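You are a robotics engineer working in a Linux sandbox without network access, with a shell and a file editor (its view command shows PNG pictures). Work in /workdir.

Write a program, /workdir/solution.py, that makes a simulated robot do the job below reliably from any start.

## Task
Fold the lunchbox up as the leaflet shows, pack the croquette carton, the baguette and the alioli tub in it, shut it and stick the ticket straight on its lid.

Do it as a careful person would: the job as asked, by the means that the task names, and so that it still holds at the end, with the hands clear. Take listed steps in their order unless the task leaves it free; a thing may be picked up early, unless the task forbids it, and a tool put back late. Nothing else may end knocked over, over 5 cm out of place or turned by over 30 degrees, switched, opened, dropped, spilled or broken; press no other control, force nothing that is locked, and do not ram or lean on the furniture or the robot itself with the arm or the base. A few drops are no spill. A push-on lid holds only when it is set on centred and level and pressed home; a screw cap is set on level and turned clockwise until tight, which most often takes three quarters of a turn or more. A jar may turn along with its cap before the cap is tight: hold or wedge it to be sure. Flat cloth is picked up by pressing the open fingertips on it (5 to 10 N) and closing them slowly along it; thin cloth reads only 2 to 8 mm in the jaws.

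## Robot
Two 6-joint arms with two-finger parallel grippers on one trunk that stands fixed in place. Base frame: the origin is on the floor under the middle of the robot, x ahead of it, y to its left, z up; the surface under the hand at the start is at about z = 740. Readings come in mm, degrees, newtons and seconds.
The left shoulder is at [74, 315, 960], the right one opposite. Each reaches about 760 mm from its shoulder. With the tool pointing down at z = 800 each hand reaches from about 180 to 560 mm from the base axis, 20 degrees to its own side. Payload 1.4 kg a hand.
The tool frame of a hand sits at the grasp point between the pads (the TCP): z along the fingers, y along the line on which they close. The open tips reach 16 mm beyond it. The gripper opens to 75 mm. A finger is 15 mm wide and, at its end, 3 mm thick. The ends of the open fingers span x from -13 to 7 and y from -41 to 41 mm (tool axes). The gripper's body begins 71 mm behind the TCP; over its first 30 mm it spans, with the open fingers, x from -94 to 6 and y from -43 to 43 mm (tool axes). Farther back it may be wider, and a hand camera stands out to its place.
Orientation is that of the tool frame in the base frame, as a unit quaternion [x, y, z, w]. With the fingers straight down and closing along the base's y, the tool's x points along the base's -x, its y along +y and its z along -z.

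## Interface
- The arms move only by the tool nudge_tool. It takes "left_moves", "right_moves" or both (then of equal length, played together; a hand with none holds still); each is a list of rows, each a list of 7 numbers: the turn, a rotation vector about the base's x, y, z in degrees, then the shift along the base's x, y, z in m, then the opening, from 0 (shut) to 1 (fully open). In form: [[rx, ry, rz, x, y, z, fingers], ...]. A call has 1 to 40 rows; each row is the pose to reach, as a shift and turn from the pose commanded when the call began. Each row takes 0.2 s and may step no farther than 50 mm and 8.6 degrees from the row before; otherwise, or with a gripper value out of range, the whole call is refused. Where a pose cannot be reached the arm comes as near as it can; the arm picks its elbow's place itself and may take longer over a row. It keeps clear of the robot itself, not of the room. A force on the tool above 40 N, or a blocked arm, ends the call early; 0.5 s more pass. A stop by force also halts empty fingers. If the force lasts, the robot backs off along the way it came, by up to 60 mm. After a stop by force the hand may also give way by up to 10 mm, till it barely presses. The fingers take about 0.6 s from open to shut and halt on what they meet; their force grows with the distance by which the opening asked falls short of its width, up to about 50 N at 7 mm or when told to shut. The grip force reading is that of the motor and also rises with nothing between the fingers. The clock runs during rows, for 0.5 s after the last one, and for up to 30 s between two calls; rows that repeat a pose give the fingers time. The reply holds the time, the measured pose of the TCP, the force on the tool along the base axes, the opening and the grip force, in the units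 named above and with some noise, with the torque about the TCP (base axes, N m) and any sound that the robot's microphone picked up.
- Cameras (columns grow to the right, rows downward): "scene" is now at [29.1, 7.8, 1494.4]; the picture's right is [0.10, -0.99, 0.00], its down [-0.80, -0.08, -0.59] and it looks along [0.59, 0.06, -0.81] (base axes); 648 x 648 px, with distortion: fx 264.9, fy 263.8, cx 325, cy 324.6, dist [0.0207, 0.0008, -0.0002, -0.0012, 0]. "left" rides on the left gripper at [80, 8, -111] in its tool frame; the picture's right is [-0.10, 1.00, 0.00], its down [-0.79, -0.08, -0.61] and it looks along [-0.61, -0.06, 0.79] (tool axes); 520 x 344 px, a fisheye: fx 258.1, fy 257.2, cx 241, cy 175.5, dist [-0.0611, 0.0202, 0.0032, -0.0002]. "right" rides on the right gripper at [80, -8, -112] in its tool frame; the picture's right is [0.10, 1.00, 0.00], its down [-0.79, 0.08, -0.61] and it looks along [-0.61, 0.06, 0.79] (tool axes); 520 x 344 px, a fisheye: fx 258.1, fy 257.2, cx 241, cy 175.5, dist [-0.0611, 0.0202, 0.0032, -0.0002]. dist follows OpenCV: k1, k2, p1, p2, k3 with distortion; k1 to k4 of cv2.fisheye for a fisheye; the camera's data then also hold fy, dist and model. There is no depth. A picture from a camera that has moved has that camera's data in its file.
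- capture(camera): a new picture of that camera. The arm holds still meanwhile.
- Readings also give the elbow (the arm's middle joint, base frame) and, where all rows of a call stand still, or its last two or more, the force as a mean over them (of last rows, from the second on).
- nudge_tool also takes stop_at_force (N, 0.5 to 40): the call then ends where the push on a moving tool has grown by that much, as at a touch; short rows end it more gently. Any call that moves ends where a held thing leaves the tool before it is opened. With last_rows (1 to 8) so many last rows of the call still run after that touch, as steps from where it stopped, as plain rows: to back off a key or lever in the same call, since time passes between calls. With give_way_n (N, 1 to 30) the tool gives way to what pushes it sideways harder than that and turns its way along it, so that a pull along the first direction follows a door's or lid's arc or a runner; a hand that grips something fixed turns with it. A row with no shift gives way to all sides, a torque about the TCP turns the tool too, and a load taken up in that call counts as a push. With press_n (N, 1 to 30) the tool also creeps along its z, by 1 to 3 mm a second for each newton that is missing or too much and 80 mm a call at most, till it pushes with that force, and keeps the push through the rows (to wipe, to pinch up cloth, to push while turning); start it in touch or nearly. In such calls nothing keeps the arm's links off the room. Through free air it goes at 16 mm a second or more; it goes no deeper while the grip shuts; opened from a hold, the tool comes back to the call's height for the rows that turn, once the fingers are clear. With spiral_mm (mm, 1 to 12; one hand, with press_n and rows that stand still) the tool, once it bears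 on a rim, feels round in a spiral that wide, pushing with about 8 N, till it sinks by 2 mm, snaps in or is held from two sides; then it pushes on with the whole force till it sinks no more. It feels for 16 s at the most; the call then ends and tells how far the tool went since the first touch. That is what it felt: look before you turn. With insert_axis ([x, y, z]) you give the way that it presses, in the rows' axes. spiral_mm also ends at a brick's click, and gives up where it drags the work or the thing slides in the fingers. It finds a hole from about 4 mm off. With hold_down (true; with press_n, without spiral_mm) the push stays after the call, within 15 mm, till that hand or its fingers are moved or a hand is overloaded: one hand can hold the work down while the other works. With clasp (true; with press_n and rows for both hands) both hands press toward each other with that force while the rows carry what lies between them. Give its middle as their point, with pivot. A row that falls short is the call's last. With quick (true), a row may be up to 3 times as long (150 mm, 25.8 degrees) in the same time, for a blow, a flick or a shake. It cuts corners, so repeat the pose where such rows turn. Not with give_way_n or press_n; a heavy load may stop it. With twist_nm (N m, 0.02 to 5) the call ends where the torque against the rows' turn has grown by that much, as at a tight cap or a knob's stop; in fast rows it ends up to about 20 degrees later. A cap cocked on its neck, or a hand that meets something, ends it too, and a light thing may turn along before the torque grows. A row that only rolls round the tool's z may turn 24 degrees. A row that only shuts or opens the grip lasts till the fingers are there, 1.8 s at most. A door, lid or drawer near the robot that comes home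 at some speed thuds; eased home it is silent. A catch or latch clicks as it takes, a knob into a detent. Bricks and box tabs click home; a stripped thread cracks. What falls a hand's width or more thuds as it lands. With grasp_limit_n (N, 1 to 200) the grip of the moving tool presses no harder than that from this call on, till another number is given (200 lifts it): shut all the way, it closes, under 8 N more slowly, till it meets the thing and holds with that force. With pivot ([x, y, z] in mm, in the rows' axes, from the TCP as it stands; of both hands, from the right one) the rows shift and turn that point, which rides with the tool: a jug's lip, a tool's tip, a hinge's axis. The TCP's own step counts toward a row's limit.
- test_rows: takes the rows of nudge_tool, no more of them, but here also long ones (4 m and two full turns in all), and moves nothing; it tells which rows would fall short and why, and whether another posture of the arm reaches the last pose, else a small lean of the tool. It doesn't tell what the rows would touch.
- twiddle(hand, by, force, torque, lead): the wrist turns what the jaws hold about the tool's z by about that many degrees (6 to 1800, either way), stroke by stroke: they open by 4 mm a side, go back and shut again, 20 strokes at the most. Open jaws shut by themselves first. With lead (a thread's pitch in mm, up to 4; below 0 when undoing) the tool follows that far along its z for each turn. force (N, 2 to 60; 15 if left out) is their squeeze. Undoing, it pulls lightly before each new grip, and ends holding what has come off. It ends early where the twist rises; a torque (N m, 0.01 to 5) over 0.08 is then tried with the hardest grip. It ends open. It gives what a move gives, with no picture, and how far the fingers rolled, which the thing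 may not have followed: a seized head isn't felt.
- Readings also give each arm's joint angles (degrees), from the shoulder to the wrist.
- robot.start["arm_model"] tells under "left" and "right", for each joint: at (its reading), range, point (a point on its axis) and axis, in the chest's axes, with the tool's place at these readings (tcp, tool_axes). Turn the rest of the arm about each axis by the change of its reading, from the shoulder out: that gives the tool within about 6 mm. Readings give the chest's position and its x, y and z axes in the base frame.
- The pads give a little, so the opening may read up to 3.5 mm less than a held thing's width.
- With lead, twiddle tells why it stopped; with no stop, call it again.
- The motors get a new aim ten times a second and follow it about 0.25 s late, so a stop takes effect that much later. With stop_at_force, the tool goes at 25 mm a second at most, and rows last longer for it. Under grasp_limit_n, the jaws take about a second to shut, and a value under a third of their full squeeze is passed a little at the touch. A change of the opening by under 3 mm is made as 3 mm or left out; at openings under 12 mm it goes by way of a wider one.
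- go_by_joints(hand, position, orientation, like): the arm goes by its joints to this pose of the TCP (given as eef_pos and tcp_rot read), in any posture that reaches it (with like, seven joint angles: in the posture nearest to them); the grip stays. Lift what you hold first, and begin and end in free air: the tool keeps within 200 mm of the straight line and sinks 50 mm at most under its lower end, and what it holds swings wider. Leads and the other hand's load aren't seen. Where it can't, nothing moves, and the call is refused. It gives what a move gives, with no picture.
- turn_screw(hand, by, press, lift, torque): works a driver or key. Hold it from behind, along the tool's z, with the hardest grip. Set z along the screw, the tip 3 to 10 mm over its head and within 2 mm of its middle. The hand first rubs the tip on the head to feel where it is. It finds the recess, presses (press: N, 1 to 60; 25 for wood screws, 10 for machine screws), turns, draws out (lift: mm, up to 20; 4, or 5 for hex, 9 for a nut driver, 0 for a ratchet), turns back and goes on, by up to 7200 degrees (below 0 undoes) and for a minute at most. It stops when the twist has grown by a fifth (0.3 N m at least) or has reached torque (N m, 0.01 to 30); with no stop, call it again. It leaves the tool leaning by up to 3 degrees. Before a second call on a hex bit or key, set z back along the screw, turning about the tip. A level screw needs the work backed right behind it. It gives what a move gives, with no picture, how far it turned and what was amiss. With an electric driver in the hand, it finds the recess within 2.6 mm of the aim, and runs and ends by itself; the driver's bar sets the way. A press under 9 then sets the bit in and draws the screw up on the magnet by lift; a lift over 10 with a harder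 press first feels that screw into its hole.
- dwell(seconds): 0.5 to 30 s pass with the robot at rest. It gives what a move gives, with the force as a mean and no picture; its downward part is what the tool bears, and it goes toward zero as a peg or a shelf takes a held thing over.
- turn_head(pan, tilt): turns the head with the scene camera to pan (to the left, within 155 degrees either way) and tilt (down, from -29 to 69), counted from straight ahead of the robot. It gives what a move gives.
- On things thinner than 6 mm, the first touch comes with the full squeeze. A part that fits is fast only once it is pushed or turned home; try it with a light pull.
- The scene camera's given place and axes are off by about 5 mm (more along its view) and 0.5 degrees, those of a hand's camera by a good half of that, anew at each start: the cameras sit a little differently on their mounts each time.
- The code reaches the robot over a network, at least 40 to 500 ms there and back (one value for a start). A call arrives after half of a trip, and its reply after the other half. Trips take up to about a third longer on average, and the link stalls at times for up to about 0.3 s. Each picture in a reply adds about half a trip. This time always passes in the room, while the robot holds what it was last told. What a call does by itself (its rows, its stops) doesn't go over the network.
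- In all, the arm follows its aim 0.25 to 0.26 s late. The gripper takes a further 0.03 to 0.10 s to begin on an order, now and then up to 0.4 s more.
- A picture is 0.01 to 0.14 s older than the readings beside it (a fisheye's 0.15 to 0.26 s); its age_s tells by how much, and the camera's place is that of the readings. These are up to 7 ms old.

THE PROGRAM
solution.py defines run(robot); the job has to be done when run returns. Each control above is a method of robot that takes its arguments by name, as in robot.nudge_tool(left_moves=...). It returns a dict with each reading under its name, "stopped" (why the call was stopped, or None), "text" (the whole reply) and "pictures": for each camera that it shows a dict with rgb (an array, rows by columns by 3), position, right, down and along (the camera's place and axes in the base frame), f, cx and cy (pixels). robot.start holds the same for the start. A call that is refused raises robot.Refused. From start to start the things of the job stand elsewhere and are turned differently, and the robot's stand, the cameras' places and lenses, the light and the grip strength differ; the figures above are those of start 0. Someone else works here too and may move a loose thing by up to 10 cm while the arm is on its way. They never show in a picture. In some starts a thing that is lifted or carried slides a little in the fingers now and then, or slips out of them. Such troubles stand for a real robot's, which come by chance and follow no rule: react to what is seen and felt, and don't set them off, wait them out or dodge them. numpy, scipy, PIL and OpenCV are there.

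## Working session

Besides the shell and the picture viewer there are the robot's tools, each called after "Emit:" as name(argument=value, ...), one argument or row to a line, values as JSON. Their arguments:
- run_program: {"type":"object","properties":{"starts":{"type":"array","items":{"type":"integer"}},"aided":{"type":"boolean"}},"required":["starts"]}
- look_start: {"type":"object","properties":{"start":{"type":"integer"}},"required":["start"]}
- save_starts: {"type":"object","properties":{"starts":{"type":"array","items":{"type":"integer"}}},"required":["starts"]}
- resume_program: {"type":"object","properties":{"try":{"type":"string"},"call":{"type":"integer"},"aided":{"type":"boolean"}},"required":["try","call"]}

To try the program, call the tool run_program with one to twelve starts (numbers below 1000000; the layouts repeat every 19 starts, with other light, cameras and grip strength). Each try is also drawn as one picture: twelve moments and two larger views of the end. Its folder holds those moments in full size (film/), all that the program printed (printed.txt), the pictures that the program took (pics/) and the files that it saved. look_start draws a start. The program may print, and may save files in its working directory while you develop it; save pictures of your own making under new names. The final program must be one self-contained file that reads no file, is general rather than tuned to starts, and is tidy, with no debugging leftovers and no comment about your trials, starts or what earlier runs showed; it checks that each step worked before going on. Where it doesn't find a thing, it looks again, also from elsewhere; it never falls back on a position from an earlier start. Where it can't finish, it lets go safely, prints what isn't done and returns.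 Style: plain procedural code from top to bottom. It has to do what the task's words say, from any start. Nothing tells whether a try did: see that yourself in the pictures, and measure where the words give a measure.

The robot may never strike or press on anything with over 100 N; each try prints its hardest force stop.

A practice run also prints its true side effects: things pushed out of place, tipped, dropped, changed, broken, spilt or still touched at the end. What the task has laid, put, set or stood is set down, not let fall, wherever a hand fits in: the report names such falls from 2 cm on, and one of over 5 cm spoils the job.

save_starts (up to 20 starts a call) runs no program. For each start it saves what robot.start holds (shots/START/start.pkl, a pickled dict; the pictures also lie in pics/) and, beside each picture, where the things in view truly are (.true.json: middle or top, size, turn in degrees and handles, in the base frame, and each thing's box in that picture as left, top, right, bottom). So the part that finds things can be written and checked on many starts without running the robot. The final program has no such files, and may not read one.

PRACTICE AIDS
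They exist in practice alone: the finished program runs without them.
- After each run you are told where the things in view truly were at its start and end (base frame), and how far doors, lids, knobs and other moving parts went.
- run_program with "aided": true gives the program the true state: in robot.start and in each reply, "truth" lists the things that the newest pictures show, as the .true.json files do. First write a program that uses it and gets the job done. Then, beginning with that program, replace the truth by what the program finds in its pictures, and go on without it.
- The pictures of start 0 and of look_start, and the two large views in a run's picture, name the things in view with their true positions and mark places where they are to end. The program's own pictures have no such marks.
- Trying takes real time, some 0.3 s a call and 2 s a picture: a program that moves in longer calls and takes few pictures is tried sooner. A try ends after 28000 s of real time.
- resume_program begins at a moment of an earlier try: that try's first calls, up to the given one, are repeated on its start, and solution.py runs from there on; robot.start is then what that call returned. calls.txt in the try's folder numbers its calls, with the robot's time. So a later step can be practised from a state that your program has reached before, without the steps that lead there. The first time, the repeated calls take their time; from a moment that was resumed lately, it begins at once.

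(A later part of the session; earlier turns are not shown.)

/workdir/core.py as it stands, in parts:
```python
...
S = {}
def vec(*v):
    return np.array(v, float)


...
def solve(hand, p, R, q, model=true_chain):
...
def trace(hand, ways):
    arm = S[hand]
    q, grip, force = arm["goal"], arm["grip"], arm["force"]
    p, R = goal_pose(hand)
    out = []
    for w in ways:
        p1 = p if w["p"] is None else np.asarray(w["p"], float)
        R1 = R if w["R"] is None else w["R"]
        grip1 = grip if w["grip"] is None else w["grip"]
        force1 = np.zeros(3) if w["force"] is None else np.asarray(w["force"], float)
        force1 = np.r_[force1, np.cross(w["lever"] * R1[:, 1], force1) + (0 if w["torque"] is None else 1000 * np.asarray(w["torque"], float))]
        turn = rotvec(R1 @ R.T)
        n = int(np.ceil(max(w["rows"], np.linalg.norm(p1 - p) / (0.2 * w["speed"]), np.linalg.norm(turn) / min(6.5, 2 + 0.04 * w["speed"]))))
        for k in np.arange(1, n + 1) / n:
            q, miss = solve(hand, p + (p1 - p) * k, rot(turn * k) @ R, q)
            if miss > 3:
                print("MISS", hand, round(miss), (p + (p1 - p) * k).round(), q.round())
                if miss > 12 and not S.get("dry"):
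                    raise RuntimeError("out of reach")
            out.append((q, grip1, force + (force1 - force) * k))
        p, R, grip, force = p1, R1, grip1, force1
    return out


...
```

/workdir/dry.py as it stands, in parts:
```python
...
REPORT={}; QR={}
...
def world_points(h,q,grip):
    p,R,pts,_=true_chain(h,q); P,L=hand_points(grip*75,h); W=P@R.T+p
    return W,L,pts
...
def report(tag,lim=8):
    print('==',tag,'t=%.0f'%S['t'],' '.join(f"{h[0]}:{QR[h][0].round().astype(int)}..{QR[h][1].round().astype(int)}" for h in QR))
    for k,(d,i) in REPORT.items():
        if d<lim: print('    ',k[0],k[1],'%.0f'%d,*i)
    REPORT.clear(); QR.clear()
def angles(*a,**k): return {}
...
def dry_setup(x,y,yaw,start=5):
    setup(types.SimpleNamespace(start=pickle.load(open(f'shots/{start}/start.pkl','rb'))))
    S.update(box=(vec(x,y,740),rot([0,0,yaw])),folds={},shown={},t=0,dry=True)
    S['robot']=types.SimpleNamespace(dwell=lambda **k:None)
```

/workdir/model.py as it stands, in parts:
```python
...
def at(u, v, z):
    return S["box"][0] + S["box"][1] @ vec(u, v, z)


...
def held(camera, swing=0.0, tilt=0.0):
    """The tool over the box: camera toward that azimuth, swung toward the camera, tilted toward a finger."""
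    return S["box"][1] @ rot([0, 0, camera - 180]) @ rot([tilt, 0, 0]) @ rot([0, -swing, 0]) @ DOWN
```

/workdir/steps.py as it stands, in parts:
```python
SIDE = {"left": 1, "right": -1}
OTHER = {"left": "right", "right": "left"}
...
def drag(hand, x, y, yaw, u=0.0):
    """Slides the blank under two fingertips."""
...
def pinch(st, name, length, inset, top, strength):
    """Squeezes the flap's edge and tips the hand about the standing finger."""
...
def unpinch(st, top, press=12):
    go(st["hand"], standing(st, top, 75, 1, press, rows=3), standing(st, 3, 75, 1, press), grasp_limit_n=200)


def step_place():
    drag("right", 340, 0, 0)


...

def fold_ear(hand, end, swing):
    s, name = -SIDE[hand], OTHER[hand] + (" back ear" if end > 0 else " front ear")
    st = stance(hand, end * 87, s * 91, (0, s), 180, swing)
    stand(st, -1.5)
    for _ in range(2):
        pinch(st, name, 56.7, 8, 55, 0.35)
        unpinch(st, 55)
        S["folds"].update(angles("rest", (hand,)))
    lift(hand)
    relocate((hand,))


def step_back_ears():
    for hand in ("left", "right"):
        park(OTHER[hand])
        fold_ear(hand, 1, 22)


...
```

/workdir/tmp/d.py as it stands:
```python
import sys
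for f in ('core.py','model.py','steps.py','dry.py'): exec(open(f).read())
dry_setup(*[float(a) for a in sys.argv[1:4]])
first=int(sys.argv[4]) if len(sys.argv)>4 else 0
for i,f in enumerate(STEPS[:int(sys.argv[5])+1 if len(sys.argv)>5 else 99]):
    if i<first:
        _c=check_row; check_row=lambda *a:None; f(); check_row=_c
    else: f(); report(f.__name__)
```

```bash
cd /workdir && python3 - <<'E'
s=open('core.py').read()
s=s.replace('''            if miss > 3:
                print("MISS", hand, round(miss), (p + (p1 - p) * k).round(), q.round())
''','''            if miss > 3:
                S["misses"] = S.get("misses", 0) + 1
                if S["misses"] < 6:
                    print("MISS", hand, round(miss), (p + (p1 - p) * k).round(), q.round())
''')
open('core.py','w').write(s)
s=open('dry.py').read()
s=s.replace("    REPORT.clear(); QR.clear()","    REPORT.clear(); QR.clear(); S['misses']=0")
open('dry.py','w').write(s)
E
cat > tmp/r.py <<'E'
import sys
for f in ('core.py','model.py','dry.py'): exec(open(f).read())
dry_setup(400,0,0)
def maxtilt(h,u,v,sw,s):
    q=S[h]['at'].copy(); last=None; pl=999
    for t in range(0,62,2):
        R=held(180,sw,s*t); q,m=solve(h,at(u,v,3)+s*(37 if t==0 else 30)*R[:,1],R,q)
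        if m>1 or q[3]>80 or q[2]<20: break
        W,L,_=world_points(h,q,0.9); pl=min(pl,np.hypot(np.maximum(W[:,0]-160,0),np.maximum(np.maximum(790-W[:,2],W[:,2]-865),0)).min()-15)
        last=t
    return last,round(pl)
for y in (-40,0,40):
  for x in (300,330,360):
    S['box']=(vec(x,y,740),np.eye(3))
    print('back',x,y,'own',[(sw,maxtilt('right',87,-91,sw,-1)[0]) for sw in (10,20,28,35)],'opp',[(sw,maxtilt('left',87,-91,sw,-1)[0]) for sw in (20,30,35)])
  for x in (380,400,420):
    S['box']=(vec(x,y,740),np.eye(3))
    print('front',x,y,'own',[(sw,maxtilt('right',-87,-91,sw,-1)) for sw in (0,8,15)],'opp',[(sw,maxtilt('left',-87,-91,sw,-1)) for sw in (-5,0,8)])
E
python3 tmp/r.py
```

```text
back 300 -40 own [(10, 50), (20, 58), (28, 60), (35, 60)] opp [(20, None), (30, 60), (35, 60)]
back 330 -40 own [(10, 48), (20, 58), (28, 60), (35, 60)] opp [(20, None), (30, None), (35, 60)]
back 360 -40 own [(10, 44), (20, 56), (28, 60), (35, 60)] opp [(20, None), (30, None), (35, None)]
front 380 -40 own [(0, (50, 14)), (8, (54, -4)), (15, (58, -15))] opp [(-5, (None, 999)), (0, (None, 999)), (8, (60, -4))]
front 400 -40 own [(0, (48, 34)), (8, (52, 16)), (15, (56, 3))] opp [(-5, (None, 999)), (0, (None, 999)), (8, (None, 999))]
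front 420 -40 own [(0, (46, 54)), (8, (52, 36)), (15, (56, 23))] opp [(-5, (None, 999)), (0, (None, 999)), (8, (None, 999))]
back 300 0 own [(10, 44), (20, 52), (28, 58), (35, 60)] opp [(20, 60), (30, 60), (35, 60)]
back 330 0 own [(10, 40), (20, 50), (28, 58), (35, 60)] opp [(20, 60), (30, 60), (35, 60)]
back 360 0 own [(10, 36), (20, 48), (28, 56), (35, 60)] opp [(20, None), (30, 60), (35, 60)]
front 380 0 own [(0, (44, 14)), (8, (48, -4)), (15, (52, -15))] opp [(-5, (60, 26)), (0, (60, 14)), (8, (60, -4))]
front 400 0 own [(0, (42, 34)), (8, (46, 16)), (15, (50, 3))] opp [(-5, (None, 999)), (0, (60, 34)), (8, (60, 16))]
front 420 0 own [(0, (40, 54)), (8, (46, 36)), (15, (50, 23))] opp [(-5, (None, 999)), (0, (60, 54)), (8, (60, 36))]
back 300 40 own [(10, 36), (20, 44), (28, 52), (35, 56)] opp [(20, 60), (30, 60), (35, 60)]
back 330 40 own [(10, 34), (20, 42), (28, 50), (35, 58)] opp [(20, 60), (30, 60), (35, 60)]
back 360 40 own [(10, 30), (20, 40), (28, 48), (35, 56)] opp [(20, 60), (30, 60), (35, 60)]
front 380 40 own [(0, (38, 15)), (8, (42, -4)), (15, (46, -15))] opp [(-5, (60, 26)), (0, (60, 14)), (8, (60, -4))]
front 400 40 own [(0, (36, 35)), (8, (40, 16)), (15, (44, 3))] opp [(-5, (60, 46)), (0, (60, 34)), (8, (60, 16))]
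front 420 40 own [(0, (34, 55)), (8, (40, 36)), (15, (44, 23))] opp [(-5, (60, 66)), (0, (60, 54)), (8, (60, 36))]
```

```bash
cd /workdir && python3 - <<'E'
s=open('steps.py').read()
s=s.replace('''def fold_ear(hand, end, swing):
    s, name = -SIDE[hand], OTHER[hand] + (" back ear" if end > 0 else " front ear")''','''def fold_ear(hand, end, swing, top, cycles):
    s, name = SIDE[hand], hand + (" back ear" if end > 0 else " front ear")''')
s=s.replace('''    for _ in range(2):
        pinch(st, name, 56.7, 8, 55, 0.35)
        unpinch(st, 55)''','''    for _ in range(cycles):
        pinch(st, name, 56.7, 8, top, 0.35)
        unpinch(st, top)''').replace("fold_ear(hand, 1, 22)","fold_ear(hand, 1, 26, 54, 2)").replace('drag("right", 340, 0, 0)','drag("right", 330, 0, 0)')
open('steps.py','w').write(s)
E
python3 tmp/d.py 330 0 0 2
```

```text
== step_back_ears t=122 r:[-9 -6 58  4 89 -9]..[ 47  71 120  75 145  46] l:[-9 -6 58  4 89 -9]..[ 47  71 120  75 145  46]
     right table 4 finger [  87. -108.   28.]
     left base 5 finger [ 87. 108.  28.]
     left back 0 finger [ 87. 110.  31.]
     left left back ear 0 finger [ 87. 127.   6.]
     right base 5 finger [  87. -108.   28.]
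     right back 0 finger [  87. -110.   31.]
     right right back ear 0 finger [  87. -127.    6.]
     left table 4 finger [ 87. 108.  28.]
== step_back_wall t=175 l:[ -9  -6 110  71  89  -9]..[ -9  -6 110  71  89  -9] r:[ 24  22  73 -43  88  24]..[ 47  54 149  67 129  33]
     right back 8 finger [  70. -100.   34.]
     right lid 0 finger [  70. -100.   34.]
     right right back ear 0 finger [  90. -117.    3.]
     right right wing 0 finger [  70. -100.   34.]
```

```bash
cd /workdir && cat core.py
```

```text
import numpy as np
import cv2
from scipy.spatial.transform import Rotation
from scipy.optimize import least_squares
from scipy.ndimage import map_coordinates

HANDS = ("left", "right")
JOINTS = [0, 1, 3, 4, 5, 6]
STIFFNESS = np.array([80.0, 80.0, 80.0, 10.0, 10.0, 10.0])
DEAD_BAND = np.array([0.35, 1.3, 0.95, 0.55, 0.65, 0.6])
TIP = np.array([1.0, 0.0, 16.0])
DOWN = np.diag([-1.0, 1.0, -1.0])
S = {}


def vec(*v):
    return np.array(v, float)


def unit(v):
    v = np.asarray(v, float)
    return v / np.linalg.norm(v)


def rot(v):
    return cv2.Rodrigues(np.radians(np.asarray(v, float)))[0]


def rotvec(R):
    return np.degrees(Rotation.from_matrix(R).as_rotvec())


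def cross(a, b):
    return np.stack([a[..., 1] * b[..., 2] - a[..., 2] * b[..., 1], a[..., 2] * b[..., 0] - a[..., 0] * b[..., 2],
                     a[..., 0] * b[..., 1] - a[..., 1] * b[..., 0]], -1)


def frame(z, x):
    z = unit(z)
    x = unit(np.asarray(x, float) - z * np.dot(x, z))
    return np.c_[x, np.cross(z, x), z]


def setup(robot):
    start = robot.start
    S.update(robot=robot, last=start)
    chest = np.array(start["chest position"])
    for hand in HANDS:
        m = start["arm_model"][hand]
        axes = np.array(m["axis"])[JOINTS]
        S[hand] = dict(at=np.array(m["at"])[JOINTS], limits=np.array(m["range"])[JOINTS],
                       points=np.array(m["point"])[JOINTS] + [0, 0, round(chest[2])],
                       axes=axes / np.linalg.norm(axes, axis=1)[:, None],
                       tcp=np.array(m["tcp"]) + [0, 0, round(chest[2])],
                       tool=Rotation.from_matrix(np.array(m["tool_axes"]).T).as_matrix(),
                       cal=np.zeros(18), grip=min(1.0, start[hand + "_finger_gap"] / 75))
        read_joints(hand)
        S[hand].update(aim=S[hand]["q"].copy(), goal=S[hand]["q"].copy(), force=np.zeros(6))


def chain(hand, q):
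    arm = S[hand]
    R, t, points, axes = np.eye(3), np.zeros(3), np.empty((6, 3)), np.empty((6, 3))
    for i in range(6):
        points[i], axes[i] = R @ arm["points"][i] + t, R @ arm["axes"][i]
        R = R @ rot(arm["axes"][i] * (q[i] - arm["at"][i]))
        t = points[i] - R @ arm["points"][i]
    return R @ arm["tcp"] + t, R @ arm["tool"], points, axes


def true_chain(hand, q, cal=None):
    cal = S[hand]["cal"] if cal is None else cal
    p, R, points, axes = chain(hand, q + cal[:6])
    B = rot(cal[12:15])
    t = points[0] + cal[15:18] - B @ points[0]
    return B @ (p + R @ TIP) + t, B @ R, points @ B.T + t, axes @ B.T


def solve(hand, p, R, q, model=true_chain):
    limits = S[hand]["limits"]
    q = q.copy()
    for _ in range(50):
        now, Rnow, points, axes = model(hand, q)
        e = np.r_[p - now, 150 * cv2.Rodrigues(R @ Rnow.T)[0].ravel()]
        if e @ e < 4e-4:
            break
        Jm = np.r_[cross(axes, now - points).T, 150 * axes.T]
        dq = np.degrees(np.linalg.solve(Jm.T @ Jm + 30 * np.eye(6), Jm.T @ e))
        q = np.clip(q + dq * min(1, 15 / np.abs(dq).max()), limits[:, 0] + 2, limits[:, 1] - 2)
    return q, np.linalg.norm(e)


def read_joints(hand):
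    r = S["last"]
    q = np.array(r[hand + "_joint angles"])[JOINTS]
    p = np.array(r[hand + "_eef_pos"])
    _, R, _, _ = chain(hand, q)
    S[hand]["q"] = solve(hand, p, R, q, chain)[0]


def tip_pose(hand):
    return true_chain(hand, S[hand]["q"])[:2]


def goal_pose(hand):
    return true_chain(hand, S[hand]["goal"])[:2]


def take(reply):
    S["last"] = reply
    for hand in HANDS:
        read_joints(hand)
    for line in reply["text"].split("\n"):
        if not line.startswith(("time", "left_", "right_", "chest", "head", "left joints", "right joints", "stops so")):
            print("   >>", reply["time"], line)
    return reply


def send(aims, **options):
    """aims: for each hand a list of (joint aim, opening), one for each row."""
    count = max(len(a) for a in aims.values())
    aims = {h: a + a[-1:] * (count - len(a)) for h, a in aims.items()}
    poses = {h: [chain(h, S[h]["aim"])[:2]] for h in aims}
    rows = []
    for i in range(count):
        before = {h: rows[-1][h][0] if rows else S[h]["aim"] for h in aims}
        need = 1
        for h in aims:
            (p0, R0), (p1, R1) = poses[h][-1], chain(h, aims[h][i][0])[:2]
            need = max(need, np.linalg.norm(p1 - p0) / 46, np.linalg.norm(rotvec(R1 @ R0.T)) / 8.2)
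            poses[h].append((p1, R1))
        need = int(np.ceil(need))
        for k in range(1, need + 1):
            rows.append({h: (before[h] + (aims[h][i][0] - before[h]) * k / need, aims[h][i][1]) for h in aims})
    for first in range(0, len(rows), 40):
        part, moves = rows[first:first + 40], {}
        for h in aims:
            p0, R0 = chain(h, S[h]["aim"])[:2]
            moves[h + "_moves"] = []
            for row in part:
                p, R = chain(h, row[h][0])[:2]
                moves[h + "_moves"].append([*map(float, rotvec(R @ R0.T)), *map(float, (p - p0) / 1000), float(row[h][1])])
        reply = take(S["robot"].nudge_tool(**moves, **options))
        for h in aims:
            S[h]["aim"], S[h]["grip"] = part[-1][h]
        S.setdefault("log", []).append(({h: [r[h][0] for r in part] for h in aims}, {h: S[h]["q"] for h in HANDS}, reply["time"]))
        if reply["stopped"] or "out of reach" in reply["text"]:
            for h in aims:
                S[h].update(aim=S[h]["q"].copy(), goal=S[h]["q"].copy())
            return False
    return True


def way(p=None, R=None, grip=None, force=None, speed=150.0, rows=1, lever=0.0, torque=None):
    return dict(p=p, R=R, grip=grip, force=force, speed=speed, rows=rows, lever=lever, torque=torque)


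def trace(hand, ways):
    arm = S[hand]
    q, grip, force = arm["goal"], arm["grip"], arm["force"]
    p, R = goal_pose(hand)
    out = []
    for w in ways:
        p1 = p if w["p"] is None else np.asarray(w["p"], float)
        R1 = R if w["R"] is None else w["R"]
        grip1 = grip if w["grip"] is None else w["grip"]
        force1 = np.zeros(3) if w["force"] is None else np.asarray(w["force"], float)
        force1 = np.r_[force1, np.cross(w["lever"] * R1[:, 1], force1) + (0 if w["torque"] is None else 1000 * np.asarray(w["torque"], float))]
        turn = rotvec(R1 @ R.T)
        n = int(np.ceil(max(w["rows"], np.linalg.norm(p1 - p) / (0.2 * w["speed"]), np.linalg.norm(turn) / min(6.5, 2 + 0.04 * w["speed"]))))
        for k in np.arange(1, n + 1) / n:
            q, miss = solve(hand, p + (p1 - p) * k, rot(turn * k) @ R, q)
            if miss > 3:
                S["misses"] = S.get("misses", 0) + 1
                if S["misses"] < 6:
                    print("MISS", hand, round(miss), (p + (p1 - p) * k).round(), q.round())
                if miss > 12 and not S.get("dry"):
                    raise RuntimeError("out of reach")
            out.append((q, grip1, force + (force1 - force) * k))
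        p, R, grip, force = p1, R1, grip1, force1
    return out


def push_offset(hand, q, force):
    p, _, points, axes = true_chain(hand, q)
    return np.degrees((cross(axes, p - points) @ force[:3] + axes @ force[3:]) / 1000 / STIFFNESS)


def compensate(hand, steps):
    arm = S[hand]
    at, aims = arm["q"].copy(), []
    for q, grip, force in steps:
        push = push_offset(hand, q, force)
        side = np.clip((q - at) / 0.06, -1, 1)
        side = np.where(np.abs(push) > 0.5 * DEAD_BAND, np.where(np.abs(q - at) > 0.15, side, np.sign(push)), side)
        aims.append((np.clip(q + push + side * DEAD_BAND, arm["limits"][:, 0] + 0.5, arm["limits"][:, 1] - 0.5), grip))
        at = q
    return aims


def move(left=None, right=None, **options):
    steps = {h: trace(h, w) for h, w in zip(HANDS, (left, right)) if w}
    ok = send({h: compensate(h, s) for h, s in steps.items()}, **options)
    if ok:
        for h, s in steps.items():
            S[h]["goal"], _, S[h]["force"] = s[-1]
    return ok


def settle(*hands, tolerance=1.0, tries=4):
    for _ in range(tries):
        aims = {}
        for h in hands:
            arm = S[h]
            if np.linalg.norm(tip_pose(h)[0] - goal_pose(h)[0]) > tolerance:
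                e = arm["goal"] - arm["q"]
                lead = arm["aim"] - arm["q"]
                loaded = np.sign(lead) == np.sign(e)
                aim = np.where(loaded & (np.abs(lead) > 0.6 * DEAD_BAND), arm["aim"] + e, arm["goal"] + 0.8 * np.sign(e) * DEAD_BAND)
                aims[h] = [(np.where(np.abs(e) > 0.07, aim, arm["q"] + 0.5 * lead), arm["grip"])]
        if not aims:
            return
        send(aims)


def picture(camera):
    reply = S["robot"].capture(camera=camera)
    S["truth"] = reply.get("truth")
    return reply["pictures"][camera]
```

```bash
cd /workdir && cat model.py && cat steps.py && cat dbg.py && cat build.py && cat dry.py && cat tmp/d.py
```

```text
TABLE = 740.0
PANELS = {}


def add_panel(name, parent, hinge, axis, outline):
    PANELS[name] = dict(parent=parent, hinge=vec(*hinge, 1.5), axis=vec(*axis, 0), outline=np.array([(u, v, 1.5) for u, v in outline]))


def mirrored(half):
    return [(u, -v) for u, v in half[::-1]]


def both_halves(half):
    return half + mirrored(half)


add_panel("base", None, (0, 0), (1, 0), both_halves([(-61.5, 103.2), (61.5, 103.2)]))
add_panel("front", "base", (-61.5, 0), (0, 1), both_halves([(-113.5, 0.01), (-116.5, 7.5), (-124.5, 11), (-124.5, 99.8), (-61.5, 99.8)]))
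add_panel("back", "base", (61.5, 0), (0, -1), both_halves([(61.5, 99.8), (124.5, 99.8)]))
add_panel("lid", "back", (124.5, 0), (0, -1), both_halves([(124.5, 91.7), (244.5, 91.7)]))
add_panel("tuck", "lid", (244.5, 0), (0, -1), both_halves([(244.5, 86), (281, 86), (291, 83.3), (298.3, 76), (301, 66)]))
for side, hand in ((1, "left"), (-1, "right")):
    for name, parent, hinge, outline in (
            ("front ear", "front", 99.8, [(-123.5, 99.8), (-121.5, 134), (-108, 156.5), (-69, 156.5), (-65, 152.5), (-65, 99.8)]),
            ("back ear", "back", 99.8, [(65, 99.8), (65, 152.5), (69, 156.5), (108, 156.5), (121.5, 134), (123.5, 99.8)]),
            ("outer", "base", 103.2, [(-63, 103.2), (-63, 166.3), (63, 166.3), (63, 103.2)]),
            ("top", hand + " outer", 166.3, [(-60, 166.3), (-60, 173.1), (60, 173.1), (60, 166.3)]),
            ("inner", hand + " top", 173.1, [(-59, 173.1), (-56.5, 234.3), (56.5, 234.3), (59, 173.1)]),
            ("wing", "lid", 91.7, [(127, 91.7), (131, 105), (141, 119), (157, 132), (179, 144.7), (220, 144.7), (238, 91.7)])):
        add_panel(hand + " " + name, parent, (0, side * hinge), (side, 0), outline if side > 0 else mirrored(outline))


def panel_frames(folds):
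    frames = {"base": (np.eye(3), np.zeros(3))}
    for name, panel in PANELS.items():
        if panel["parent"]:
            R0, t0 = frames[panel["parent"]]
            R = rot(panel["axis"] * folds.get(name, 0.0))
            frames[name] = (R0 @ R, t0 + R0 @ (panel["hinge"] - R @ panel["hinge"]))
    return frames


def at(u, v, z):
    return S["box"][0] + S["box"][1] @ vec(u, v, z)


def along(*direction):
    return S["box"][1] @ vec(*direction)


def held(camera, swing=0.0, tilt=0.0):
    """The tool over the box: camera toward that azimuth, swung toward the camera, tilted toward a finger."""
    return S["box"][1] @ rot([0, 0, camera - 180]) @ rot([tilt, 0, 0]) @ rot([0, -swing, 0]) @ DOWN


SIDE = {"left": 1, "right": -1}
OTHER = {"left": "right", "right": "left"}


def go(hand, *ways, **options):
    if not move(**{hand: list(ways)}, **options):
        show("FAILED", hand)
        angles("failed", (hand, "scene"))
        raise RuntimeError("move failed")


def sin(a):
    return np.sin(np.radians(a))


def cos(a):
    return np.cos(np.radians(a))


def gap_of(hand, expected):
    if S.get("dry"):
        S[hand]["grip"] = expected / 75
        return expected
    return S["last"][hand + "_finger_gap"] + 2


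def park(hand):
    p = goal_pose(hand)[0]
    go(hand, way(vec(p[0], p[1], max(p[2], 900)), speed=200), way(vec(280, SIDE[hand] * 340, 960), rot([0, -5, 0]) @ DOWN, speed=250))


def land(hand, p, R, grip, height=110):
    go(hand, way(p + [0, 0, height], R, grip, speed=250), way(p + [0, 0, 12], speed=120))
    settle(hand)
    go(hand, way(p, speed=15))


def lift(hand, height=130, R=None):
    p = goal_pose(hand)[0]
    go(hand, way(p + [0, 0, 15], speed=50), way(vec(p[0], p[1], TABLE + height), R))


def drag(hand, x, y, yaw, u=0.0):
    """Slides the blank under two fingertips."""
    R = held(180)
    land(hand, at(u, 0, 3), R, 1)
    go(hand, way(force=[0, 0, -10], rows=3))
    p0, R0 = tip_pose(hand)
    turn = rot([0, 0, yaw]) @ S["box"][1].T
    goal = vec(x, y, TABLE) + turn @ (p0 - S["box"][0])
    goal[2] = TABLE + 3
    shift = goal - p0
    go(hand, way(force=vec(0, 0, -10) + 5 * unit(shift)), way(goal, turn @ R, force=vec(0, 0, -10) + 5 * unit(shift), speed=50), way(force=[0, 0, -8]))
    show("dragged", hand)
    lift(hand)
    relocate((hand,))


def stance(hand, u, v, outward, camera, swing):
    """One fingertip stands on the card at (u, v); the other is on the side of the flap."""
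    outward = along(*outward, 0)
    return dict(hand=hand, foot=at(u, v, 3 + 4 * abs(sin(swing))), sign=np.sign(outward @ held(camera)[:, 1]), camera=camera, swing=swing, outward=outward)


def standing(st, tilt, gap, grip=None, press=20, **options):
    R = held(st["camera"], st["swing"], st["sign"] * tilt)
    return way(st["foot"] + st["sign"] * gap / 2 * R[:, 1], R, grip, vec(0, 0, -press), lever=-st["sign"] * gap / 2, **options)


def stand(st, tilt, gap=75, press=20):
    w = standing(st, tilt, gap)
    land(st["hand"], w["p"], w["R"], gap / 75)
    go(st["hand"], standing(st, tilt, gap, press=press, rows=4))


def refoot(st, gap):
    p, R = tip_pose(st["hand"])
    st["foot"][:2] += 0.7 * (p - st["sign"] * gap / 2 * R[:, 1] - st["foot"])[:2]


def pinch(st, name, length, inset, top, strength):
    """Squeezes the flap's edge and tips the hand about the standing finger."""
    hand, rest = st["hand"], S["folds"].get(name, 0)
    tilt, press = (-1.5, 20) if rest < 8 else (1, 8 + 12 * strength)
    reach = inset + length * cos(rest)
    go(hand, standing(st, tilt, reach, 0, press, rows=6), grasp_limit_n=12 if rest < 8 else 4 + 5 * strength)
    gap = gap_of(hand, reach)
    show("shut", hand)
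    refoot(st, gap)
    shrink = inset * np.tan(np.radians(rest + 8))
    tilts = [t for t in ([-0.5, 0.5, 1.5, 3, 5, 7.5] if rest < 8 else [5]) + list(np.arange(11, top, 4.5)) + [top]]
    for low, high, squeeze in ((-5, 13, 12 * strength ** 0.5), (13, 30, 8 * strength ** 0.5), (30, 90, 5.5 * strength ** 0.5)):
        go(hand, *[standing(st, t, gap - inset * (1 - cos(t)) - shrink * sin(t), press=press if t < 13 else 8 + 12 * strength) for t in tilts if low < t <= high], grasp_limit_n=squeeze)
    show("top", hand)
    angles("top", (hand,))
    S["folds"][name] = max(rest, 0.55 * (rest + top - 3))


def unpinch(st, top, press=12):
    go(st["hand"], standing(st, top, 75, 1, press, rows=3), standing(st, 3, 75, 1, press), grasp_limit_n=200)


def step_place():
    drag("right", 330, 0, 0)


def step_inner_walls():
    for hand in ("right", "left"):
        s = SIDE[hand]
        park(OTHER[hand])
        st = stance(hand, 0, s * 165, (0, s), 180, 8)
        stand(st, -1.5)
        pinch(st, hand + " inner", 61.2, 8, 46, 1.0)
        unpinch(st, 46)
        lift(hand)
        relocate((hand,))


def fold_ear(hand, end, swing, top, cycles):
    s, name = SIDE[hand], hand + (" back ear" if end > 0 else " front ear")
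    st = stance(hand, end * 87, s * 91, (0, s), 180, swing)
    stand(st, -1.5)
    for _ in range(cycles):
        pinch(st, name, 56.7, 8, top, 0.35)
        unpinch(st, top)
        S["folds"].update(angles("rest", (hand,)))
    lift(hand)
    relocate((hand,))


def step_back_ears():
    for hand in ("left", "right"):
        park(OTHER[hand])
        fold_ear(hand, 1, 26, 54, 2)


def clamp(st, length, rest, inset=3):
    """Closes the upright jaws on a flap that stands at 45 degrees or more."""
    gap = inset + length * cos(rest)
    go(st["hand"], *[standing(st, 1, g, g / 75) for g in np.arange(gap, 12, -12)], standing(st, 1, 3, 0, rows=4), grasp_limit_n=50)


def step_back_wall():
    park("left")
    hand, s = "right", -1

    def on_ear(angle, pitch, grip=None, moment=0.0, press=0.0, **options):
        S["folds"]["back"] = angle
        a, b = 30, 16
        p = at(61.5 + a * cos(angle) - b * sin(angle), s * 99.8, 1.5 + a * sin(angle) + b * cos(angle))
        return way(p, held(180, pitch), grip, vec(0, 0, -press), torque=along(0, -moment, 0), **options)

    st = stance(hand, 90, s * 93, (0, s), 180, 0)
    stand(st, 1, 60, 12)
    clamp(st, 56.7, S["folds"]["right back ear"], 7)
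    show("clamped", hand)
    angles("clamped", (hand,))
    S["folds"]["right back ear"] = 90
    go(hand, way(grip=12 / 75, rows=4), on_ear(0, -3, speed=40))
    rest = 0
    for _ in range(3):
        go(hand, way(grip=0, rows=5))
        top = min(rest + 61, 95)
        go(hand, *[on_ear(a, a - rest - 3, moment=0.006 * a, press=4, speed=60) for a in np.linspace(rest, top, 12)[1:]])
        show("top", hand)
        angles("top", (hand,))
        new = 0.55 * (top - 8)
        go(hand, *[on_ear(a, a - rest - 3, press=2, speed=60) for a in np.linspace(top, new, 6)[1:]], way(grip=12 / 75, rows=4), on_ear(new, -3, speed=60))
        rest = angles("rest", (hand,)).get("back", new)
    go(hand, way(grip=0.3, rows=3), way(goal_pose(hand)[0] + along(-20, 0, 70)), way(at(0, -100, 150)))
    S["folds"]["right back ear"] = 46


STEPS = [step_place, step_inner_walls, step_back_ears, step_back_wall]


import pickle, base64
np.set_printoptions(precision=1, suppress=True, linewidth=200)
A=np.array
SHORT={'right front ear':'right front ear','left front ear':'left front ear','right back ear':'right back ear','left back ear':'left back ear','front wall':'front','back wall':'back','right outer wall':'right outer','left outer wall':'left outer','right wall top':'right top','left wall top':'left top','right inner wall':'right inner','left inner wall':'left inner','lid':'lid','tuck flap':'tuck','right lid wing':'right wing','left lid wing':'left wing'}
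PIV={'lunchbox front wall':(-61.5,0),'lunchbox back wall':(61.5,0),'lunchbox left outer wall':(0,103.2),'lunchbox right outer wall':(0,-103.2)}
def tb(p): return (p-S['box'][0])@S['box'][1]
def show(tag,*hands):
    for h in hands or HANDS:
        p,R=tip_pose(h); g,Rg=goal_pose(h)
        print(tag,'t=%.0f'%S['last']['time'],h[0],'tip',tb(p),'err',(p-g)@S['box'][1],'rot %.1f'%np.linalg.norm(rotvec(R@Rg.T)),'F',(A(S['last'][h+'_contact_force'])@S['box'][1]).round(),'M',(100*A(S['last'][h+'_moment'])@S['box'][1]).round(),'gap',S['last'][h+'_finger_gap'])
def truth_box(T):
    if 'lunchbox' not in T: return None
    b=T['lunchbox']; c=A(b['centre'][:2]); yaw=b['yaw']+90
    yaw=(yaw+90)%180-90
    P=[(0,0)]+[PIV[n] for n in PIV if n in T]; Q=[c]+[T[n]['pivot'][:2] for n in PIV if n in T]
    P=A(P,float);Q=A(Q,float)
    f=lambda x:np.r_[(P@rot([0,0,x[2]])[:2,:2].T+x[:2]-Q).ravel(),(x[2]-yaw)*1.0]
    return least_squares(f,np.r_[c,yaw]).x
def angles(tag,cams=('scene',)):
    a={};T={}
    for c in cams:
        picture(c); T.update({t['name']:t for t in S['truth'] or []})
    for t in T.values():
        if 'now' in t: a[SHORT[t['name'][9:]]]=round(t['now'])
    x=truth_box(T); S['T']=T
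    print('  ##',tag,'#%d'%S['calls'],x if x is not None else '','tilt %d'%T['lunchbox']['tilt'] if x is not None and T['lunchbox']['tilt'] else '',' '.join(f"{''.join(w[0] for w in k.split()).upper() if ' ' in k else k}={v}" for k,v in sorted(a.items()) if v!=0))
    return a
def relocate(cams=('scene',)):
    a=angles('at',cams); x=truth_box(S['T'])
    if x is not None: S['box']=(vec(x[0],x[1],740),rot([0,0,x[2]]))
    S['folds'].update(a)
class Counting:
    def __init__(s,r): s.r=r; s.start=r.start; s.Refused=r.Refused
    def __getattr__(s,n):
        f=getattr(s.r,n)
        def g(**k):
            S['calls']+=1
            return f(**k)
        return g
def run(robot):
    S['calls']=0
    if STATE:
        S.update(pickle.loads(base64.b64decode(STATE))); S.update(robot=Counting(robot),last=robot.start)
    else:
        setup(Counting(robot)); S['folds']={}
        for h in HANDS: S[h]['cal']=A(CAL5[h]); S[h]['cal'][17]+=1
    for i in range(FIRST,min(LAST+1,len(STEPS))):
        print('=====',i,STEPS[i].__name__,'call',S['calls'])
        relocate()
        STEPS[i]()
        pickle.dump({k:v for k,v in S.items() if k not in('robot','last','log','truth','T')},open('ckpt_%d.pkl'%(i+1),'wb'))
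    relocate()
import sys,glob,base64,pickle
# build.py FIRST LAST [RUN]
first,last=int(sys.argv[1]),int(sys.argv[2]); state=''
if first:
    f=glob.glob('runs/%03d_*/ckpt_%d.pkl'%(int(sys.argv[3]),first))[0]; b=open(f,'rb').read(); state=base64.b64encode(b).decode()
    print('resume',f.split('/')[1],'call',pickle.loads(b)['calls'])
s=''.join(open(f).read() for f in ('core.py','model.py','steps.py','cal5.py','dbg.py'))
open('solution.py','w').write(s+f'\nFIRST,LAST,STATE={first},{last},"{state}"\n')
# offline check of reach and clearances: exec after core.py+model.py+steps
import pickle,types
A=np.array; np.set_printoptions(precision=1,suppress=True,linewidth=200)
def hand_points(gap,hand):
    P=[];L=[]
    for sg in (1,-1):
        for k in np.linspace(0,1,16):
            z=16-74*k; x0=-3-77*k; th=3+21*k
            for x in np.linspace(x0,6,2+int(8*k)):
                for y in (0,th): P.append((x,sg*(gap/2+y),z)); L.append('tip' if k<0.15 else 'finger')
    w=max(45,gap/2+25)
    for z in (-58,-85):
        for x in np.linspace(-94,6,11):
            for y in np.linspace(-w,w,11):
                if z==-58 and abs(y)<gap/2: P.append((x,y,-70))
                else: P.append((x,y,z))
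                L.append('rail')
    for z in np.arange(-85,-230,-15):
        for a in np.radians(np.arange(0,360,30)): P.append((-44+32*np.cos(a),32*np.sin(a),z)); L.append('wrist')
    cy=8 if hand=='left' else -8
    for x in np.arange(-10,75,8): P.append((x,cy,-120)); L.append('stalk')
    for d in np.r_[np.eye(3),-np.eye(3),A([[a,b,c] for a in(1,-1) for b in(1,-1) for c in (1,-1)])/1.73]: P.append(A([88,cy,-118])+17*d); L.append('cam')
    return A(P)-TIP,A(L)
def slab_dist(P,poly):
    a=poly[:,:2]; b=np.roll(a,-1,0); X=P[:,None,:2]-a; E=b-a
    t=np.clip((X*E).sum(2)/(E*E).sum(1),0,1); d=np.linalg.norm(X-t[...,None]*E,axis=2).min(1)
    c=((a[:,1]>P[:,None,1])!=(b[:,1]>P[:,None,1]))&(X[...,0]<E[:,0]*X[...,1]/np.where(E[:,1]==0,1e-9,E[:,1]))
    d=np.where(c.sum(1)%2==1,0,d)
    return np.hypot(d,np.maximum(abs(P[:,2]-1.5)-1.5,0))
REPORT={}; QR={}
def note(key,d,info):
    if d<REPORT.get(key,(1e9,))[0]: REPORT[key]=(d,info)
def world_points(h,q,grip):
    p,R,pts,_=true_chain(h,q); P,L=hand_points(grip*75,h); W=P@R.T+p
    return W,L,pts
def check_row(state,folds,moving):
    C={h:world_points(h,*state[h]) for h in HANDS}; F=panel_frames(folds)
    for h in moving:
        W,L,pts=C[h]; Bx=(W-S['box'][0])@S['box'][1]; tip=(true_chain(h,state[h][0])[0]-S['box'][0])@S['box'][1]
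        q=state[h][0]; lo,hi=QR.get(h,(q,q)); QR[h]=(np.minimum(lo,q),np.maximum(hi,q))
        d=np.hypot(np.maximum(W[:,0]-160,0),np.maximum(np.maximum(790-W[:,2],W[:,2]-865),0)); i=d.argmin(); note((h,'PLATE'),d[i]-15,(L[i],tip.round()))
        m=L!='tip'; i=np.where(m)[0][W[m,2].argmin()]; note((h,'table'),W[i,2]-740+5,(L[i],tip.round()))
    for h in HANDS:
        W,L,pts=C[h]; Bx=(W-S['box'][0])@S['box'][1]; tip=(true_chain(h,state[h][0])[0]-S['box'][0])@S['box'][1]; m=L!='tip'
        for n,P in PANELS.items():
            R,t=F[n]; d=slab_dist((Bx[m]-t)@R,P['outline']); i=d.argmin(); note((h,n),d[i],(L[m][i],tip.round()))
    from scipy.spatial import cKDTree
    def more(h):
        W,L,pts=C[h]; return W
    d,i=cKDTree(C['left'][0]).query(C['right'][0]); j=d.argmin(); note(('both','HANDS'),d[j]-25,(C['right'][1][j],C['left'][1][i[j]]))
    a=np.linspace(C['left'][2][2],C['left'][2][3],6); b=np.linspace(C['right'][2][2],C['right'][2][3],6)
    a=np.r_[a,C['left'][2][4:]]; b=np.r_[b,C['right'][2][4:]]
    note(('both','ARMS'),np.linalg.norm(a[:,None]-b,axis=2).min()-100,'')
_way=way
def way(*a,**k):
    w=_way(*a,**k); w['folds']=dict(S['folds']); return w
def move(left=None,right=None,**opt):
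    rows={}
    for h,ws in zip(HANDS,(left,right)):
        if not ws: continue
        rows[h]=[]; prev=dict(S['shown'])
        for w in ws:
            st=trace(h,[w])
            for k,s in enumerate(st):
                f={n:prev.get(n,0)+(w['folds'].get(n,0)-prev.get(n,0))*(k+1)/len(st) for n in w['folds']}
                rows[h].append((s[0],s[1],f))
            S[h].update(goal=st[-1][0],q=st[-1][0],grip=st[-1][1],force=st[-1][2]); prev=w['folds']
    n=max(len(r) for r in rows.values()); S['t']+=0.2*n+0.9
    for i in range(n):
        st={h:(rows[h][min(i,len(rows[h])-1)][:2] if h in rows else (S[h]['q'],S[h]['grip'])) for h in HANDS}
        f=max(rows.values(),key=len)[i][2]
        check_row(st,f,rows)
    S['shown']=f
    for h in HANDS: S['last'][h+'_finger_gap']=max(S[h]['grip']*75,S.get('drygap',0))
    return True
def settle(*a,**k): S['t']+=1.5
def report(tag,lim=8):
    print('==',tag,'t=%.0f'%S['t'],' '.join(f"{h[0]}:{QR[h][0].round().astype(int)}..{QR[h][1].round().astype(int)}" for h in QR))
    for k,(d,i) in REPORT.items():
        if d<lim: print('    ',k[0],k[1],'%.0f'%d,*i)
    REPORT.clear(); QR.clear(); S['misses']=0
def angles(*a,**k): return {}
def show(*a,**k): pass
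def relocate(*a,**k): pass
def dry_setup(x,y,yaw,start=5):
    setup(types.SimpleNamespace(start=pickle.load(open(f'shots/{start}/start.pkl','rb'))))
    S.update(box=(vec(x,y,740),rot([0,0,yaw])),folds={},shown={},t=0,dry=True)
    S['robot']=types.SimpleNamespace(dwell=lambda **k:None)
import sys
for f in ('core.py','model.py','steps.py','dry.py'): exec(open(f).read())
dry_setup(*[float(a) for a in sys.argv[1:4]])
first=int(sys.argv[4]) if len(sys.argv)>4 else 0
for i,f in enumerate(STEPS[:int(sys.argv[5])+1 if len(sys.argv)>5 else 99]):
    if i<first:
        _c=check_row; check_row=lambda *a:None; f(); check_row=_c
    else: f(); report(f.__name__)
```

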